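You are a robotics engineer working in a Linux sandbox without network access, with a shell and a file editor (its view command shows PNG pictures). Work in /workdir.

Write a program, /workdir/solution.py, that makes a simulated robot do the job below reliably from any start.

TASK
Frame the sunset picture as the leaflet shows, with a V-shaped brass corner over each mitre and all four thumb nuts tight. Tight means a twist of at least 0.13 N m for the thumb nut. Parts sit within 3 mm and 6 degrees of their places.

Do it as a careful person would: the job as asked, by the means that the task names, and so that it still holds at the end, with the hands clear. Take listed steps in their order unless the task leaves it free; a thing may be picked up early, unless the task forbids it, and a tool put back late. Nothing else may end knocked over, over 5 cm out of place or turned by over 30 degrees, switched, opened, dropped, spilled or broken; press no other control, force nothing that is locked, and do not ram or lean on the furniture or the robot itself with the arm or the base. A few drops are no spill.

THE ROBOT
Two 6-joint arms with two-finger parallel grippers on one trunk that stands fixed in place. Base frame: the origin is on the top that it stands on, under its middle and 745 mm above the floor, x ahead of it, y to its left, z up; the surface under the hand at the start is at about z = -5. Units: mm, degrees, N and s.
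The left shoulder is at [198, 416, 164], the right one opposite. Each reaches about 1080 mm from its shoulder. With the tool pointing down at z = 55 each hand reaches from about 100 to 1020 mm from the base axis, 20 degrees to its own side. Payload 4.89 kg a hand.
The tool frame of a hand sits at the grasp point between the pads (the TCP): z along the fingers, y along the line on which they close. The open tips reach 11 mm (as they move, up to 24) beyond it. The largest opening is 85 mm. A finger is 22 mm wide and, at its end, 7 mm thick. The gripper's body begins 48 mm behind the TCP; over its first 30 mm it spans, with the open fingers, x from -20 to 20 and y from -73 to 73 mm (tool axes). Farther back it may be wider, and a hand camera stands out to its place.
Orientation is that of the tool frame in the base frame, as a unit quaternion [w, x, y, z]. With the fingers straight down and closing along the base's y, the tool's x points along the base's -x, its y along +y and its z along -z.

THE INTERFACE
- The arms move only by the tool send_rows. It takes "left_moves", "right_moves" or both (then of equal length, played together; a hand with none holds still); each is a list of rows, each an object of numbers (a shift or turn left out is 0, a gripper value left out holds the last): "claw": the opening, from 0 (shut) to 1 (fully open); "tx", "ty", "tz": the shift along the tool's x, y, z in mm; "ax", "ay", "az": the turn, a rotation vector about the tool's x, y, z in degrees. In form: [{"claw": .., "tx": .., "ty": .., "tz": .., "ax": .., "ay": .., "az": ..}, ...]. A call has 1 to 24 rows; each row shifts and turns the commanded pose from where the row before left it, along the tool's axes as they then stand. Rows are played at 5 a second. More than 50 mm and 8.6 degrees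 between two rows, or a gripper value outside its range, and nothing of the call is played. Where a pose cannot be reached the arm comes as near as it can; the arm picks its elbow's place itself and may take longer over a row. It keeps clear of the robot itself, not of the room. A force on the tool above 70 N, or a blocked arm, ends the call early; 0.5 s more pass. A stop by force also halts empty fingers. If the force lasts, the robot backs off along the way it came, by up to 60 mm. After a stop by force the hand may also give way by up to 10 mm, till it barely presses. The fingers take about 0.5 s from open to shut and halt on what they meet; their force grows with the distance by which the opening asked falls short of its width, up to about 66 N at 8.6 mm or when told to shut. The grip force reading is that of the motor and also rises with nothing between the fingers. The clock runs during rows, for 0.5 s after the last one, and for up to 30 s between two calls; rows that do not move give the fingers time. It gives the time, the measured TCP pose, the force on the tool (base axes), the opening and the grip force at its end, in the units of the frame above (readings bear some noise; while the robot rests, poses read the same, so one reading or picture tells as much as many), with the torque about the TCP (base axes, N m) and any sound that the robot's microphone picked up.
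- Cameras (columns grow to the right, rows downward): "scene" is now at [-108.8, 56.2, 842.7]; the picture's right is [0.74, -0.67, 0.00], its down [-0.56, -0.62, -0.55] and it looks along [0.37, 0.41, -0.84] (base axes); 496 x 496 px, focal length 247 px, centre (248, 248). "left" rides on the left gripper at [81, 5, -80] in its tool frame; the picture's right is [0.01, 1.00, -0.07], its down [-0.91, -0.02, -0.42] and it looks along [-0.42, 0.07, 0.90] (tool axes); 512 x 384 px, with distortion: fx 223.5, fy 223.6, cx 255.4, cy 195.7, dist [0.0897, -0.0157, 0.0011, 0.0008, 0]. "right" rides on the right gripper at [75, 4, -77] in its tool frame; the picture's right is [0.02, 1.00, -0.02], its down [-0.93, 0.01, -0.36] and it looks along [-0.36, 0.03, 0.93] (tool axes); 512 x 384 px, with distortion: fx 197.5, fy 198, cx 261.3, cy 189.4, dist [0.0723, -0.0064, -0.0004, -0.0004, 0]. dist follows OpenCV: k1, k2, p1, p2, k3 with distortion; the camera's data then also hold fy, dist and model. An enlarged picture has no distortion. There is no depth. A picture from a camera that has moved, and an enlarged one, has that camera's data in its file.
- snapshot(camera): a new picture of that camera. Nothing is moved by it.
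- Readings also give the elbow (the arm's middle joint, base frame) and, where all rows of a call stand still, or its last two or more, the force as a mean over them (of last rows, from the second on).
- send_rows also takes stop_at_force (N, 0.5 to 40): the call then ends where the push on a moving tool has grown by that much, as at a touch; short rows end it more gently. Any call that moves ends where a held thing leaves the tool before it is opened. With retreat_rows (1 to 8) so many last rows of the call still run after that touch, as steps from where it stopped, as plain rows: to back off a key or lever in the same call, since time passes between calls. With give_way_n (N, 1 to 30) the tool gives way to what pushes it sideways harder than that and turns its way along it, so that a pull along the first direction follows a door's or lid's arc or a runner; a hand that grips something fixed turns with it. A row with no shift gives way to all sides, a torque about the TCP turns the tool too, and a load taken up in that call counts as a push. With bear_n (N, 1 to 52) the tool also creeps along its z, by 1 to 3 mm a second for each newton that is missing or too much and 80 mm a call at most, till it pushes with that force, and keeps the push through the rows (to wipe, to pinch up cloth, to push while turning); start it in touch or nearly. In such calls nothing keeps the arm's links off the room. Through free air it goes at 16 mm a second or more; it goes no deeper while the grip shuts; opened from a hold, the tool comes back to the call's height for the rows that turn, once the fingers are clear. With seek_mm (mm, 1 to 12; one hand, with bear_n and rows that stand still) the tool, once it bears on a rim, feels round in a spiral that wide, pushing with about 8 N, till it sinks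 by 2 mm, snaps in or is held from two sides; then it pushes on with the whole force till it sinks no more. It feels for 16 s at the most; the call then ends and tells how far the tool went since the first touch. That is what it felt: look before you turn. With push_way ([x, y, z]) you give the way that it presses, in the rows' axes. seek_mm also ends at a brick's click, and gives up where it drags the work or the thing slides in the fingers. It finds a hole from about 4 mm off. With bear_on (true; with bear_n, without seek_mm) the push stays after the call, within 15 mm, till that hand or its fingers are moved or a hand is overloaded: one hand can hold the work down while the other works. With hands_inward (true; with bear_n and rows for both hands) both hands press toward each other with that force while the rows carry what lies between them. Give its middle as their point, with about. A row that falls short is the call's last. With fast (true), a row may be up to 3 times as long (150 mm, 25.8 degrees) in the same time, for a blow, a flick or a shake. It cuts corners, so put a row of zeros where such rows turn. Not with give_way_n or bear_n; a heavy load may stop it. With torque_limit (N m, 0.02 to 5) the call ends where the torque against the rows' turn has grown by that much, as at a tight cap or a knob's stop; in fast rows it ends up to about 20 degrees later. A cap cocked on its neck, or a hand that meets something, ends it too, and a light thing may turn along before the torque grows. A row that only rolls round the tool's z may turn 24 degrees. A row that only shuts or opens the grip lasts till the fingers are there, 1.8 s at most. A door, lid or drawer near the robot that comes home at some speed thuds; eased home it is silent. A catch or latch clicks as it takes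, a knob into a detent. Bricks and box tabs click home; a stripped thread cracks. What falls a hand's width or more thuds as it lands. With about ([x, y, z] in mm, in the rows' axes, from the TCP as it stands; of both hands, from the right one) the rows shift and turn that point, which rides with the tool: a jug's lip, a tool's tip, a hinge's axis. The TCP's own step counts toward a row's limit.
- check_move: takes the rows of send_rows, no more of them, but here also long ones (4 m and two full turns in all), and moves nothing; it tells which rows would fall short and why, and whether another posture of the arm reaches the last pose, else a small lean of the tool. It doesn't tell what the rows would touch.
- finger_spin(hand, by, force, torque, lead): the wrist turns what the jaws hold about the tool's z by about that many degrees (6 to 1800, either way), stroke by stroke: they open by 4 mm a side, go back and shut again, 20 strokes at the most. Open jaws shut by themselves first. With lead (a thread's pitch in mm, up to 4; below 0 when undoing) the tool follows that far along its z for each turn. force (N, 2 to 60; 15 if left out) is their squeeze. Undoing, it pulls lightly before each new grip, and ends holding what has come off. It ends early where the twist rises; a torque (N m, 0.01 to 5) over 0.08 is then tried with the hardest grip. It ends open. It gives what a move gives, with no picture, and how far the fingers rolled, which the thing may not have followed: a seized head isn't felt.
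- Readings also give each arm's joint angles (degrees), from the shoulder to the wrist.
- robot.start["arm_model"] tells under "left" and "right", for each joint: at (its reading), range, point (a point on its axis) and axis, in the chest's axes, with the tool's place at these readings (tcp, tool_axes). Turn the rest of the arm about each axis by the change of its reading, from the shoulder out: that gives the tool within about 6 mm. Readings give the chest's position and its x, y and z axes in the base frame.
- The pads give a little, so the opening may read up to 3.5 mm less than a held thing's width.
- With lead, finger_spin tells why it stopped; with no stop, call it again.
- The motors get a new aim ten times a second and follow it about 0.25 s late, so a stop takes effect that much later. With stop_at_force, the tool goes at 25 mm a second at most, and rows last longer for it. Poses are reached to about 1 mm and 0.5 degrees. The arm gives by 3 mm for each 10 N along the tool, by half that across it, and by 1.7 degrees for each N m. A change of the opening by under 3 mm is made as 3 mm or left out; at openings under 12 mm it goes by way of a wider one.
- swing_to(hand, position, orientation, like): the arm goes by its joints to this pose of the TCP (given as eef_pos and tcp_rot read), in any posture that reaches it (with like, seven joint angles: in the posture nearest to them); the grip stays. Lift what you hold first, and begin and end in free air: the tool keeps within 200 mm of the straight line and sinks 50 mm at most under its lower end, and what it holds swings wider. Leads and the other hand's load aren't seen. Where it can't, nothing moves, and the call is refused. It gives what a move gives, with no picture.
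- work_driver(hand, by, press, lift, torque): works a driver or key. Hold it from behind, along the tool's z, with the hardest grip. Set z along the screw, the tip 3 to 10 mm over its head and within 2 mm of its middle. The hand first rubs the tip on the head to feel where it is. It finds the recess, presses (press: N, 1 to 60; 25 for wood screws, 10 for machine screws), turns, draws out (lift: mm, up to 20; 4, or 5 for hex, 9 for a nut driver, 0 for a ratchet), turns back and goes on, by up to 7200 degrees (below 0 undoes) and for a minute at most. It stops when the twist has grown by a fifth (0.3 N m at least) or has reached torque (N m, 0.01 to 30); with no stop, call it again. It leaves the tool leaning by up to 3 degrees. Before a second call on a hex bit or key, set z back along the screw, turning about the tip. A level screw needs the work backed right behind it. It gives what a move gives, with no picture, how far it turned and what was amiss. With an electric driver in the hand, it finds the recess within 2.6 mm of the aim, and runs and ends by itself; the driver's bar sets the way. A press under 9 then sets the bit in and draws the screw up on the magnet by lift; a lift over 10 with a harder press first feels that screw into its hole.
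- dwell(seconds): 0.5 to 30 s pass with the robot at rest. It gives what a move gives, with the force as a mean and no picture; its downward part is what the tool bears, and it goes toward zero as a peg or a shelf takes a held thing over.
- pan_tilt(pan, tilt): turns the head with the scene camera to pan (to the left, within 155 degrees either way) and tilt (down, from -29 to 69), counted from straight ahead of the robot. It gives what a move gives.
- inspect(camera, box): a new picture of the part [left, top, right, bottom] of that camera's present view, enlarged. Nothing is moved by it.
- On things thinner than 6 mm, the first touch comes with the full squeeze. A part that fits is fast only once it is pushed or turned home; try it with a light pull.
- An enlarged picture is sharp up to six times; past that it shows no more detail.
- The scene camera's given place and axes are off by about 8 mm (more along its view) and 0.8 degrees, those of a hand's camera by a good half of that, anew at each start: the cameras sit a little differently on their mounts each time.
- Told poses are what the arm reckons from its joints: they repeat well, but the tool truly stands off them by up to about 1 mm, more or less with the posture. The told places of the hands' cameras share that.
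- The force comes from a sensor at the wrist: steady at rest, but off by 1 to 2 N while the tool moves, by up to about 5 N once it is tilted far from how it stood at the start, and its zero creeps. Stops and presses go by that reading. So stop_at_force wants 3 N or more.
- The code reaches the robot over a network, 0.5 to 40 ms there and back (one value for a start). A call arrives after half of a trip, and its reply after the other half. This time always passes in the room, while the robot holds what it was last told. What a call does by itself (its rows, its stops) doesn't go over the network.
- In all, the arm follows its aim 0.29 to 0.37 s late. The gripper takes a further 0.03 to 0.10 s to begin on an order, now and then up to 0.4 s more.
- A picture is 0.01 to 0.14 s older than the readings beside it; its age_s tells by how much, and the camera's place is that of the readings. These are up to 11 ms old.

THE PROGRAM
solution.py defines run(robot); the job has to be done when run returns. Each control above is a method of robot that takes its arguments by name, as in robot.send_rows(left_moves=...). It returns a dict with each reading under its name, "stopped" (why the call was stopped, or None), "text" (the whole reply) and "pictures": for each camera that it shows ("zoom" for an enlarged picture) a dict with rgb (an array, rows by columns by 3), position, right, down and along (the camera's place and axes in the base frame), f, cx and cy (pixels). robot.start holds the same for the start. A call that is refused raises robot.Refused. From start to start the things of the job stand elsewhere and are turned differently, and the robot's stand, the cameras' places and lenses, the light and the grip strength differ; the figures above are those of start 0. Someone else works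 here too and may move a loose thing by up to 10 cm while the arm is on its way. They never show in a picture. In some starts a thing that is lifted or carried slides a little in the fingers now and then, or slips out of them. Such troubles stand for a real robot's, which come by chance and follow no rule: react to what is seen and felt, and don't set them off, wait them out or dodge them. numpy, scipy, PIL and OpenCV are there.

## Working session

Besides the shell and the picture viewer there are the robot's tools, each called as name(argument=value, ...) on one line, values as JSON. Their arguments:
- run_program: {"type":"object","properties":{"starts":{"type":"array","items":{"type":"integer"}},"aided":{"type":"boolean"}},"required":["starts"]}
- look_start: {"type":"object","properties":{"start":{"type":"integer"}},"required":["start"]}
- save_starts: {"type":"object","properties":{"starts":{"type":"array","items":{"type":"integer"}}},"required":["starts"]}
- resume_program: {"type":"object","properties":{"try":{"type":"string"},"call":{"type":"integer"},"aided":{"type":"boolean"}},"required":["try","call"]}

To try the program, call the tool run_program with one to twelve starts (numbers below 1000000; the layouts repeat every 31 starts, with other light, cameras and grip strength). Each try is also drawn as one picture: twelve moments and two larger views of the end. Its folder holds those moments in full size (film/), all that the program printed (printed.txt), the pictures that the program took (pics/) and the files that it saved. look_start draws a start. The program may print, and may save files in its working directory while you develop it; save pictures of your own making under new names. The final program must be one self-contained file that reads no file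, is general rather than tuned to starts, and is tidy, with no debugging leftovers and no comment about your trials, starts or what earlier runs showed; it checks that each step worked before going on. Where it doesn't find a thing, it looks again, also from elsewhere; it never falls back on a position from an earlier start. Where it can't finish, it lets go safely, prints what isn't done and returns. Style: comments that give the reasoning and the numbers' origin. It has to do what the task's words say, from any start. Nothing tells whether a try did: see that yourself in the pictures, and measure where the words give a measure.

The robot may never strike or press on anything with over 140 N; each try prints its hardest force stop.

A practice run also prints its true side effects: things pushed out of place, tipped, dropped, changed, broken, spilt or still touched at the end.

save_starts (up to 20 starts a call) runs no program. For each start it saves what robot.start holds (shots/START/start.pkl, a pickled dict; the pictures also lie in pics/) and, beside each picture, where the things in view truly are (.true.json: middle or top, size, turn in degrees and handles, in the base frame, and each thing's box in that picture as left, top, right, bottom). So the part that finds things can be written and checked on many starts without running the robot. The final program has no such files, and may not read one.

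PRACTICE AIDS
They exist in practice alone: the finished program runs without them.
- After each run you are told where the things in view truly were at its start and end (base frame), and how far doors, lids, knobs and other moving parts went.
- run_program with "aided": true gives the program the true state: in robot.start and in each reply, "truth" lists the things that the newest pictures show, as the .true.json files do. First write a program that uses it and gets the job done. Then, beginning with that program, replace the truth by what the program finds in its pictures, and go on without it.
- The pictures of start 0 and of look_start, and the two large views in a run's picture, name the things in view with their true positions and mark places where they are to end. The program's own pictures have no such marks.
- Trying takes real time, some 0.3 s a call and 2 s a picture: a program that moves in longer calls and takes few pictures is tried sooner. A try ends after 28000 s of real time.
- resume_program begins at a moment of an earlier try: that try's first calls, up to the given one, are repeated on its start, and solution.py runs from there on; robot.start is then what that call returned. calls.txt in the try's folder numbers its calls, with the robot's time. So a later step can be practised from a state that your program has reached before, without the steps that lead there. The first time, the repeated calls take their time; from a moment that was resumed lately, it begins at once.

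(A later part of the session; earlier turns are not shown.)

run_program(starts=[316,320,321,323,324,325,326,327,328,329], aided=true)

```text
start 316: the program ran to its end; ended at 249 s after 122 calls; force stops 0; side effects: none; picture: runs/042_start316/film.png
truly, at the start (base frame, mm): frame back panel middle [264.0, 324.0, 20.0], turned -82.0 degrees; sunset picture middle [283.0, 695.0, 73.0], turned 3.0 degrees; cream window mount middle [399.0, 559.0, 10.0], turned -76.0 degrees; long frame rail middle [258.0, 133.0, 7.0], turned -2.0 degrees; short frame rail middle [320.0, -72.0, 7.0], turned -172.0 degrees; long frame rail middle [288.0, 25.0, 7.0], turned 11.0 degrees; short frame rail middle [119.0, -31.0, 7.0], turned 117.0 degrees; brass corner middle [231.0, -138.0, 11.0], turned -89.0 degrees; brass corner middle [318.0, -137.0, 11.0], turned -83.0 degrees; brass corner middle [401.0, -134.0, 11.0], turned -84.0 degrees; brass corner middle [484.0, -135.0, 11.0], turned 80.0 degrees; thumb nut middle [453.0, 389.0, 4.0], turned -114.0 degrees; thumb nut middle [455.0, 201.0, 4.0], turned -111.0 degrees; thumb nut middle [483.0, 35.0, 4.0], turned -179.0 degrees; thumb nut middle [595.0, -86.0, 4.0], turned -91.0 degrees; framing leaflet middle [611.0, 165.0, 125.0], turned -87.0 degrees
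truly, at the end (base frame, mm): frame back panel middle [292.0, 323.0, 20.0], turned -84.0 degrees; sunset picture middle [277.0, 406.0, 37.0], turned -92.0 degrees; black spacer middle [227.0, 564.0, 11.0], turned -89.0 degrees; cream window mount middle [399.0, 559.0, 10.0], turned -76.0 degrees; clear pane middle [281.0, 737.0, 73.0], turned 3.0 degrees; long frame rail middle [258.0, 133.0, 7.0], turned -2.0 degrees; short frame rail middle [320.0, -72.0, 7.0], turned -172.0 degrees; long frame rail middle [288.0, 25.0, 7.0], turned 11.0 degrees; short frame rail middle [119.0, -31.0, 7.0], turned 117.0 degrees; brass corner middle [231.0, -138.0, 11.0], turned -89.0 degrees; brass corner middle [318.0, -137.0, 11.0], turned -83.0 degrees; brass corner middle [401.0, -134.0, 11.0], turned -84.0 degrees; brass corner middle [484.0, -135.0, 11.0], turned 80.0 degrees; thumb nut middle [455.0, 201.0, 4.0], turned -111.0 degrees
truly, parts that move: light switch rocker turns from -7 (shut) to 7 (open) degrees: 7 at the start, 7 to 7 on the way, 7 at the end
[117] FAILED the picture
[117] NOT DONE from step 2
end step 2 sim 249 real 326 cpu 45

start 320: the program ran to its end; ended at 211 s after 113 calls; force stops 0; side effects: none; picture: runs/042_start320/film.png
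truly, at the start (base frame, mm): frame back panel middle [284.0, 9.0, 23.0], turned -90.0 degrees; sunset picture middle [264.0, 431.0, 76.0], turned 2.0 degrees; black spacer middle [291.0, 292.0, 14.0], turned -93.0 degrees; cream window mount middle [466.0, 284.0, 13.0], turned -93.0 degrees; long frame rail middle [305.0, -145.0, 10.0], turned 10.0 degrees; short frame rail middle [39.0, -266.0, 10.0], turned -170.0 degrees; long frame rail middle [275.0, -314.0, 10.0], turned 7.0 degrees; short frame rail middle [291.0, -227.0, 10.0], turned 4.0 degrees; brass corner middle [307.0, -408.0, 13.0], turned 92.0 degrees; brass corner middle [378.0, -438.0, 13.0], turned 92.0 degrees; brass corner middle [450.0, -475.0, 13.0], turned -109.0 degrees; thumb nut middle [433.0, 95.0, 6.0], turned 12.0 degrees; thumb nut middle [436.0, -43.0, 6.0], turned -72.0 degrees; framing leaflet middle [591.0, -41.0, 129.0], turned -87.0 degrees; light switch rocker middle [673.0, 302.0, 453.0], turned to 7.0 degrees (shut -7.0, open 7.0); mount rest middle [386.0, 276.0, 6.0], turned -97.0 degrees
truly, at the end (base frame, mm): frame back panel middle [284.0, 9.0, 23.0], turned -90.0 degrees; sunset picture middle [209.0, 76.0, 39.0], turned -96.0 degrees; black spacer middle [291.0, 292.0, 14.0], turned -93.0 degrees; cream window mount middle [466.0, 284.0, 13.0], turned -93.0 degrees; clear pane middle [263.0, 473.0, 76.0], turned 2.0 degrees; long frame rail middle [305.0, -145.0, 10.0], turned 10.0 degrees; short frame rail middle [39.0, -266.0, 10.0], turned -170.0 degrees; long frame rail middle [275.0, -314.0, 10.0], turned 7.0 degrees; short frame rail middle [291.0, -227.0, 10.0], turned 4.0 degrees; brass corner middle [233.0, -386.0, 13.0], turned 62.0 degrees; brass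 corner middle [307.0, -408.0, 13.0], turned 92.0 degrees; thumb nut middle [433.0, 95.0, 6.0], turned 12.0 degrees; thumb nut middle [436.0, -43.0, 6.0], turned -72.0 degrees; thumb nut middle [141.0, -8.0, 6.0], turned -18.0 degrees; light switch rocker middle [673.0, 302.0, 453.0], turned to 7.0 degrees (shut -7.0, open 7.0); mount rest middle [386.0, 276.0, 6.0], turned -97.0 degrees
truly, parts that move: light switch rocker turns from -7 (shut) to 7 (open) degrees: 7 at the start, 7 to 7 on the way, 7 at the end; door lever turns from 0 (shut) to 40 (open) degrees: -0 at the start, -0 to -0 on the way, -0 at the end
[109] FAILED the picture
[109] NOT DONE from step 2
end step 2 sim 211 real 281 cpu 42

start 321: the program ran to its end; ended at 294 s after 184 calls; force stops 0; side effects: none; picture: runs/042_start321/film.png
truly, at the start (base frame, mm): frame back panel middle [319.0, 588.0, 17.0], turned -14.0 degrees; sunset picture middle [410.0, 991.0, 73.0], turned -6.0 degrees; black spacer middle [389.0, 831.0, 1.0], turned -99.0 degrees; cream window mount middle [551.0, 841.0, 5.0], turned -96.0 degrees; clear pane middle [415.0, 1035.0, 73.0], turned -6.0 degrees; long frame rail middle [293.0, 426.0, 4.0], turned 8.0 degrees; short frame rail middle [309.0, 300.0, 4.0], turned -23.0 degrees; long frame rail middle [369.0, 347.0, 4.0], turned -16.0 degrees; short frame rail middle [69.0, 215.0, 4.0], turned 100.0 degrees; brass corner middle [285.0, 204.0, 7.0], turned 80.0 degrees; brass corner middle [365.0, 178.0, 7.0], turned -122.0 degrees; brass corner middle [449.0, 158.0, 7.0], turned -82.0 degrees; brass corner middle [535.0, 135.0, 7.0], turned -113.0 degrees; thumb nut middle [474.0, 511.0, -1.0], turned -100.0 degrees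; thumb nut middle [508.0, 598.0, -1.0], turned 131.0 degrees; thumb nut middle [435.0, 235.0, -1.0], turned -160.0 degrees
truly, at the end (base frame, mm): frame back panel middle [319.0, 588.0, 17.0], turned -14.0 degrees; sunset picture middle [320.0, 588.0, 8.0], turned -14.0 degrees; cream window mount middle [319.0, 587.0, 15.0], turned 166.0 degrees; clear pane middle [330.0, 783.0, 6.0], turned -123.0 degrees; long frame rail middle [293.0, 426.0, 4.0], turned 8.0 degrees; short frame rail middle [309.0, 300.0, 4.0], turned -23.0 degrees; long frame rail middle [369.0, 347.0, 4.0], turned -16.0 degrees; short frame rail middle [69.0, 215.0, 4.0], turned 100.0 degrees; brass corner middle [285.0, 204.0, 7.0], turned 80.0 degrees; brass corner middle [365.0, 178.0, 7.0], turned -122.0 degrees; brass corner middle [449.0, 158.0, 7.0], turned -82.0 degrees; brass corner middle [535.0, 135.0, 7.0], turned -113.0 degrees; thumb nut middle [474.0, 511.0, -1.0], turned -100.0 degrees; thumb nut middle [508.0, 598.0, -1.0], turned 131.0 degrees
[180] FAILED the pane
[180] NOT DONE from step 6
end step 6 sim 294 real 403 cpu 45

start 323: the program ran to its end; ended at 748 s after 370 calls; force stops 0; side effects: none; picture: runs/042_start323/film.png
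truly, at the start (base frame, mm): frame back panel middle [292.0, 380.0, 16.0], turned -93.0 degrees; sunset picture middle [312.0, 823.0, 72.0], turned -1.0 degrees; black spacer middle [312.0, 699.0, 6.0], turned -89.0 degrees; cream window mount middle [491.0, 662.0, 5.0], turned -105.0 degrees; clear pane middle [312.0, 867.0, 72.0], turned -1.0 degrees; long frame rail middle [330.0, 191.0, 3.0], turned 2.0 degrees; short frame rail middle [32.0, 218.0, 3.0], turned 81.0 degrees; long frame rail middle [353.0, 133.0, 3.0], turned 177.0 degrees; short frame rail middle [306.0, 90.0, 3.0], turned -6.0 degrees; brass corner middle [112.0, -9.0, 7.0], turned -94.0 degrees; brass corner middle [188.0, -10.0, 7.0], turned -93.0 degrees; brass corner middle [261.0, -9.0, 7.0], turned 66.0 degrees; brass corner middle [347.0, -10.0, 7.0], turned 63.0 degrees; thumb nut middle [423.0, 462.0, -1.0], turned 115.0 degrees; thumb nut middle [486.0, 333.0, -1.0], turned 174.0 degrees; thumb nut middle [434.0, 320.0, -1.0], turned 54.0 degrees
truly, at the end (base frame, mm): frame back panel middle [300.0, 420.0, 16.0], turned -93.0 degrees; sunset picture middle [300.0, 421.0, 7.0], turned -93.0 degrees; black spacer middle [300.0, 420.0, 11.0], turned -93.0 degrees; cream window mount middle [300.0, 420.0, 15.0], turned 87.0 degrees; clear pane middle [338.0, 397.0, 30.0], turned -92.0 degrees; long frame rail middle [330.0, 192.0, -1.0], turned 4.0 degrees; short frame rail middle [32.0, 218.0, 3.0], turned 81.0 degrees; long frame rail middle [353.0, 133.0, 3.0], turned 177.0 degrees; short frame rail middle [306.0, 90.0, 3.0], turned -6.0 degrees; brass corner middle [112.0, -9.0, 7.0], turned -94.0 degrees; brass corner middle [188.0, -10.0, 7.0], turned -93.0 degrees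; brass corner middle [261.0, -9.0, 7.0], turned 66.0 degrees; brass corner middle [347.0, -10.0, 7.0], turned 63.0 degrees; thumb nut middle [476.0, 495.0, -1.0], turned -54.0 degrees; thumb nut middle [423.0, 462.0, -1.0], turned 115.0 degrees; thumb nut middle [486.0, 333.0, -1.0], turned 174.0 degrees
[365] FAILED the pane
[365] NOT DONE from step 6
end step 6 sim 748 real 819 cpu 73

start 324: the program ran to its end; ended at 199 s after 113 calls; force stops 0; side effects: none; picture: runs/042_start324/film.png
truly, at the start (base frame, mm): frame back panel middle [327.0, 63.0, 16.0], turned -91.0 degrees; sunset picture middle [283.0, 469.0, 75.0], turned 4.0 degrees; black spacer middle [312.0, 315.0, 4.0], turned -89.0 degrees; cream window mount middle [519.0, 335.0, 3.0], turned -74.0 degrees; long frame rail middle [211.0, -280.0, 2.0], turned 172.0 degrees; short frame rail middle [50.0, -198.0, 2.0], turned 99.0 degrees; long frame rail middle [402.0, -175.0, 2.0], turned -164.0 degrees; short frame rail middle [275.0, -102.0, 2.0], turned 175.0 degrees; brass corner middle [324.0, -414.0, 4.0], turned 121.0 degrees; brass corner middle [413.0, -388.0, 4.0], turned 96.0 degrees; brass corner middle [489.0, -372.0, 4.0], turned 105.0 degrees; brass corner middle [575.0, -350.0, 4.0], turned -71.0 degrees; thumb nut middle [480.0, 14.0, -2.0], turned 59.0 degrees; thumb nut middle [471.0, 135.0, -2.0], turned -23.0 degrees; thumb nut middle [467.0, -83.0, -2.0], turned -70.0 degrees; framing leaflet middle [623.0, 6.0, 116.0], turned -86.0 degrees
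truly, at the end (base frame, mm): frame back panel middle [327.0, 63.0, 16.0], turned -91.0 degrees; sunset picture middle [445.0, 378.0, 8.0], turned -96.0 degrees; black spacer middle [280.0, 308.0, -1.0], turned -91.0 degrees; cream window mount middle [521.0, 340.0, 3.0], turned -74.0 degrees; long frame rail middle [211.0, -280.0, 2.0], turned 172.0 degrees; short frame rail middle [50.0, -198.0, 2.0], turned 99.0 degrees; long frame rail middle [402.0, -175.0, 2.0], turned -164.0 degrees; short frame rail middle [275.0, -102.0, 2.0], turned 175.0 degrees; brass corner middle [324.0, -414.0, 4.0], turned 121.0 degrees; brass corner middle [413.0, -388.0, 4.0], turned 96.0 degrees; brass corner middle [489.0, -372.0, 4.0], turned 105.0 degrees; brass corner middle [575.0, -350.0, 4.0], turned -71.0 degrees; thumb nut middle [480.0, 14.0, -2.0], turned 59.0 degrees; thumb nut middle [151.0, -34.0, -2.0], turned 153.0 degrees; thumb nut middle [471.0, 135.0, -2.0], turned -23.0 degrees; thumb nut middle [467.0, -83.0, -2.0], turned -70.0 degrees
[109] FAILED the picture
[109] NOT DONE from step 2
end step 2 sim 199 real 288 cpu 43

start 325: the program ran to its end; ended at 226 s after 116 calls; force stops 0; side effects: none; picture: runs/042_start325/film.png
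truly, at the start (base frame, mm): frame back panel middle [317.0, 143.0, 13.0], turned -10.0 degrees; sunset picture middle [392.0, 504.0, 66.0], turned -6.0 degrees; black spacer middle [282.0, 388.0, 2.0], turned -96.0 degrees; cream window mount middle [460.0, 370.0, 3.0], turned -102.0 degrees; long frame rail middle [553.0, -280.0, 0.0], turned 7.0 degrees; short frame rail middle [225.0, -162.0, 0.0], turned -4.0 degrees; long frame rail middle [330.0, -205.0, 0.0], turned -171.0 degrees; short frame rail middle [202.0, -6.0, 0.0], turned 6.0 degrees; brass corner middle [282.0, -330.0, 3.0], turned -96.0 degrees; brass corner middle [364.0, -345.0, 3.0], turned -118.0 degrees; brass corner middle [451.0, -358.0, 3.0], turned -93.0 degrees; brass corner middle [533.0, -363.0, 3.0], turned 108.0 degrees; thumb nut middle [469.0, 215.0, -4.0], turned -119.0 degrees; thumb nut middle [474.0, 25.0, -4.0], turned -13.0 degrees; thumb nut middle [386.0, -55.0, -4.0], turned -34.0 degrees; thumb nut middle [486.0, -10.0, -4.0], turned 125.0 degrees
truly, at the end (base frame, mm): frame back panel middle [317.0, 143.0, 13.0], turned -10.0 degrees; sunset picture middle [454.0, 288.0, 19.0], turned -133.0 degrees; black spacer middle [283.0, 388.0, 2.0], turned -96.0 degrees; cream window mount middle [460.0, 371.0, 3.0], turned -101.0 degrees; long frame rail middle [553.0, -280.0, 0.0], turned 7.0 degrees; short frame rail middle [225.0, -162.0, 0.0], turned -4.0 degrees; long frame rail middle [330.0, -205.0, 0.0], turned -171.0 degrees; short frame rail middle [202.0, -6.0, 0.0], turned 6.0 degrees; brass corner middle [282.0, -330.0, 3.0], turned -96.0 degrees; brass corner middle [364.0, -345.0, 3.0], turned -118.0 degrees; brass corner middle [451.0, -358.0,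 3.0], turned -93.0 degrees; brass corner middle [533.0, -363.0, 3.0], turned 108.0 degrees; thumb nut middle [474.0, 25.0, -4.0], turned -13.0 degrees; thumb nut middle [386.0, -55.0, -4.0], turned -34.0 degrees; thumb nut middle [486.0, -10.0, -4.0], turned 125.0 degrees
[112] FAILED the picture
[112] NOT DONE from step 2
end step 2 sim 226 real 311 cpu 43

start 326: the program ran to its end; ended at 201 s after 114 calls; force stops 0; side effects: none; picture: runs/042_start326/film.png
truly, at the start (base frame, mm): frame back panel middle [355.0, 6.0, 21.0], turned -92.0 degrees; sunset picture middle [382.0, 426.0, 75.0], turned -6.0 degrees; black spacer middle [421.0, 250.0, 12.0], turned -88.0 degrees; cream window mount middle [583.0, 288.0, 11.0], turned -87.0 degrees; clear pane middle [387.0, 467.0, 75.0], turned -6.0 degrees; long frame rail middle [330.0, -149.0, 9.0], turned 4.0 degrees; short frame rail middle [356.0, -304.0, 9.0], turned -7.0 degrees; long frame rail middle [201.0, -214.0, 9.0], turned -13.0 degrees; short frame rail middle [227.0, -357.0, 9.0], turned -13.0 degrees; brass corner middle [301.0, -438.0, 12.0], turned 80.0 degrees; brass corner middle [370.0, -436.0, 12.0], turned -85.0 degrees; brass corner middle [449.0, -436.0, 12.0], turned -71.0 degrees; thumb nut middle [487.0, -29.0, 5.0], turned -138.0 degrees; light switch rocker middle [770.0, 242.0, 451.0], turned to 7.0 degrees (shut -7.0, open 7.0); framing leaflet middle [634.0, -112.0, 135.0], turned -97.0 degrees; corner rest middle [339.0, -439.0, 4.0], turned -87.0 degrees
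truly, at the end (base frame, mm): frame back panel middle [355.0, 6.0, 21.0], turned -92.0 degrees; black spacer middle [421.0, 250.0, 12.0], turned -88.0 degrees; cream window mount middle [583.0, 288.0, 11.0], turned -87.0 degrees; long frame rail middle [330.0, -149.0, 9.0], turned 4.0 degrees; short frame rail middle [356.0, -304.0, 9.0], turned -7.0 degrees; long frame rail middle [201.0, -214.0, 9.0], turned -13.0 degrees; short frame rail middle [227.0, -357.0, 9.0], turned -13.0 degrees; brass corner middle [225.0, -440.0, 12.0], turned 121.0 degrees; brass corner middle [301.0, -438.0, 12.0], turned 80.0 degrees; brass corner middle [370.0, -436.0, 12.0], turned -85.0 degrees; brass corner middle [449.0, -436.0, 12.0], turned -71.0 degrees; thumb nut middle [487.0, -29.0, 5.0], turned -138.0 degrees; thumb nut middle [136.0, -84.0, 5.0], turned 171.0 degrees
truly, parts that move: light switch rocker turns from -7 (shut) to 7 (open) degrees: 7 at the start, 7 to 7 on the way, 7 at the end
[110] FAILED the picture
[110] NOT DONE from step 2
end step 2 sim 201 real 276 cpu 43

start 327: the program ran to its end; ended at 217 s after 113 calls; force stops 0; side effects: none; picture: runs/042_start327/film.png
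truly, at the start (base frame, mm): frame back panel middle [313.0, 172.0, 16.0], turned 177.0 degrees; sunset picture middle [291.0, 562.0, 70.0], turned -180.0 degrees; black spacer middle [225.0, 409.0, 5.0], turned -82.0 degrees; cream window mount middle [403.0, 405.0, 7.0], turned -88.0 degrees; clear pane middle [291.0, 605.0, 70.0], turned -180.0 degrees; long frame rail middle [237.0, -35.0, 4.0], turned 7.0 degrees; short frame rail middle [174.0, -164.0, 4.0], turned 13.0 degrees; long frame rail middle [310.0, -91.0, 4.0], turned 11.0 degrees; short frame rail middle [289.0, -202.0, 4.0], turned 5.0 degrees; brass corner middle [126.0, -273.0, 7.0], turned -76.0 degrees; brass corner middle [204.0, -270.0, 7.0], turned -90.0 degrees; brass corner middle [286.0, -267.0, 7.0], turned -81.0 degrees; brass corner middle [362.0, -267.0, 7.0], turned -81.0 degrees; thumb nut middle [370.0, -15.0, 0.0], turned 164.0 degrees; thumb nut middle [448.0, 51.0, 0.0], turned 3.0 degrees; thumb nut middle [431.0, 12.0, 0.0], turned 79.0 degrees
truly, at the end (base frame, mm): frame back panel middle [313.0, 172.0, 16.0], turned 177.0 degrees; sunset picture middle [336.0, 160.0, 26.0], turned -177.0 degrees; black spacer middle [225.0, 409.0, 5.0], turned -82.0 degrees; cream window mount middle [403.0, 405.0, 7.0], turned -88.0 degrees; clear pane middle [291.0, 605.0, 70.0], turned -180.0 degrees; long frame rail middle [237.0, -35.0, 4.0], turned 7.0 degrees; short frame rail middle [174.0, -164.0, 4.0], turned 13.0 degrees; long frame rail middle [310.0, -91.0, 4.0], turned 11.0 degrees; short frame rail middle [289.0, -202.0, 4.0], turned 5.0 degrees; brass corner middle [126.0, -273.0, 7.0], turned -76.0 degrees; brass corner middle [204.0, -270.0, 7.0], turned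 -90.0 degrees; brass corner middle [286.0, -267.0, 7.0], turned -81.0 degrees; brass corner middle [362.0, -267.0, 7.0], turned -81.0 degrees; thumb nut middle [370.0, -15.0, 0.0], turned 164.0 degrees; thumb nut middle [448.0, 51.0, 0.0], turned 3.0 degrees; thumb nut middle [431.0, 12.0, 0.0], turned 79.0 degrees
truly, parts that move: light switch rocker turns from -7 (shut) to 7 (open) degrees: 7 at the start, 7 to 7 on the way, 7 at the end
[108] FAILED the picture
[108] NOT DONE from step 2
end step 2 sim 217 real 301 cpu 45

start 328: the program ran to its end; ended at 198 s after 112 calls; force stops 0; side effects: none; picture: runs/042_start328/film.png
truly, at the start (base frame, mm): frame back panel middle [309.0, 67.0, 25.0], turned -90.0 degrees; sunset picture middle [354.0, 475.0, 86.0], turned 178.0 degrees; black spacer middle [297.0, 340.0, 15.0], turned -89.0 degrees; cream window mount middle [488.0, 318.0, 14.0], turned -95.0 degrees; long frame rail middle [346.0, -119.0, 11.0], turned 3.0 degrees; short frame rail middle [323.0, -184.0, 11.0], turned 178.0 degrees; long frame rail middle [311.0, -232.0, 11.0], turned 179.0 degrees; short frame rail middle [321.0, -304.0, 11.0], turned 1.0 degrees; brass corner middle [301.0, -381.0, 13.0], turned 101.0 degrees; brass corner middle [379.0, -382.0, 13.0], turned 124.0 degrees; brass corner middle [465.0, -393.0, 13.0], turned -93.0 degrees; thumb nut middle [458.0, 83.0, 7.0], turned 132.0 degrees; thumb nut middle [490.0, 161.0, 7.0], turned -12.0 degrees; thumb nut middle [499.0, 24.0, 7.0], turned 150.0 degrees; framing leaflet middle [624.0, -111.0, 135.0], turned -95.0 degrees; corner rest middle [343.0, -389.0, 5.0], turned -92.0 degrees
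truly, at the end (base frame, mm): frame back panel middle [309.0, 67.0, 25.0], turned -90.0 degrees; sunset picture middle [308.0, 376.0, 24.0], turned 102.0 degrees; black spacer middle [297.0, 340.0, 15.0], turned -89.0 degrees; cream window mount middle [488.0, 317.0, 14.0], turned -95.0 degrees; long frame rail middle [346.0, -119.0, 11.0], turned 3.0 degrees; short frame rail middle [323.0, -184.0, 11.0], turned 178.0 degrees; long frame rail middle [311.0, -232.0, 11.0], turned 179.0 degrees; short frame rail middle [321.0, -304.0, 11.0], turned 1.0 degrees; brass corner middle [219.0, -383.0, 13.0], turned -85.0 degrees; brass corner middle [301.0, -381.0, 13.0], turned 101.0 degrees; brass corner middle [379.0, -382.0, 13.0], turned 124.0 degrees; brass corner middle [465.0, -393.0, 13.0], turned -93.0 degrees; thumb nut middle [458.0, 83.0, 7.0], turned 132.0 degrees; thumb nut middle [490.0, 161.0, 7.0], turned -12.0 degrees; thumb nut middle [159.0, 115.0, 7.0], turned -177.0 degrees
[108] FAILED the picture
[108] NOT DONE from step 2
end step 2 sim 198 real 287 cpu 42

start 329: the program ran to its end; ended at 198 s after 108 calls; force stops 0; side effects: fr picture on the floor; picture: runs/042_start329/film.png
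truly, at the start (base frame, mm): frame back panel middle [300.0, 128.0, 19.0], turned -75.0 degrees; black spacer middle [240.0, 402.0, 3.0], turned -83.0 degrees; cream window mount middle [410.0, 401.0, 7.0], turned -82.0 degrees; clear pane middle [268.0, 535.0, 78.0], turned 7.0 degrees; long frame rail middle [347.0, -43.0, 6.0], turned 19.0 degrees; short frame rail middle [328.0, -118.0, 6.0], turned -161.0 degrees; long frame rail middle [347.0, -174.0, 6.0], turned -169.0 degrees; short frame rail middle [119.0, -8.0, 6.0], turned 94.0 degrees; brass corner middle [247.0, -317.0, 8.0], turned -82.0 degrees; brass corner middle [333.0, -303.0, 8.0], turned 111.0 degrees; brass corner middle [417.0, -285.0, 8.0], turned 134.0 degrees; brass corner middle [494.0, -277.0, 8.0], turned 118.0 degrees; thumb nut middle [437.0, 107.0, 1.0], turned 44.0 degrees; thumb nut middle [557.0, -230.0, 1.0], turned -61.0 degrees; thumb nut middle [480.0, 96.0, 1.0], turned 76.0 degrees; framing leaflet middle [633.0, 84.0, 126.0], turned -85.0 degrees
truly, at the end (base frame, mm): frame back panel middle [300.0, 128.0, 19.0], turned -75.0 degrees; sunset picture middle [465.0, 1071.0, -744.0], turned -27.0 degrees; black spacer middle [240.0, 402.0, 3.0], turned -83.0 degrees; cream window mount middle [410.0, 401.0, 7.0], turned -82.0 degrees; clear pane middle [268.0, 533.0, 78.0], turned 7.0 degrees; long frame rail middle [347.0, -43.0, 6.0], turned 19.0 degrees; short frame rail middle [328.0, -118.0, 6.0], turned -161.0 degrees; long frame rail middle [347.0, -174.0, 6.0], turned -169.0 degrees; short frame rail middle [119.0, -8.0, 6.0], turned 94.0 degrees; brass corner middle [247.0, -317.0, 8.0], turned -82.0 degrees; brass corner middle [333.0, -303.0, 8.0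], turned 111.0 degrees; brass corner middle [417.0, -285.0, 8.0], turned 134.0 degrees; brass corner middle [494.0, -277.0, 8.0], turned 118.0 degrees; thumb nut middle [437.0, 107.0, 1.0], turned 44.0 degrees; thumb nut middle [557.0, -230.0, 1.0], turned -61.0 degrees; thumb nut middle [480.0, 96.0, 1.0], turned 76.0 degrees
[103] FAILED the picture
[103] NOT DONE from step 2
end step 2 sim 198 real 285 cpu 42
```

```bash
cd /workdir && wc src/*.py && ls runs | tail -5; ls
```

```text
   102    341   2644 src/a_head.py
   258   1663  12862 src/b_arm.py
   213   1456  11442 src/c_camera.py
   127   1063   7176 src/d_parts.py
   305   2051  16887 src/e_cell.py
   298   2513  18024 src/f_find.py
   164   1045   8647 src/g_survey.py
   334   2320  17422 src/h_sheets.py
   339   2685  18932 src/i_flat.py
   145    921   7418 src/j_nuts.py
   237   1901  13716 src/k_fallen.py
    38    183   1663 src/z_main.py
  2560  18142 136833 total
042_start325
042_start326
042_start327
042_start328
042_start329
__pycache__
build.sh
dev
old
pics
runs
shots
solution.py
src
start0
```

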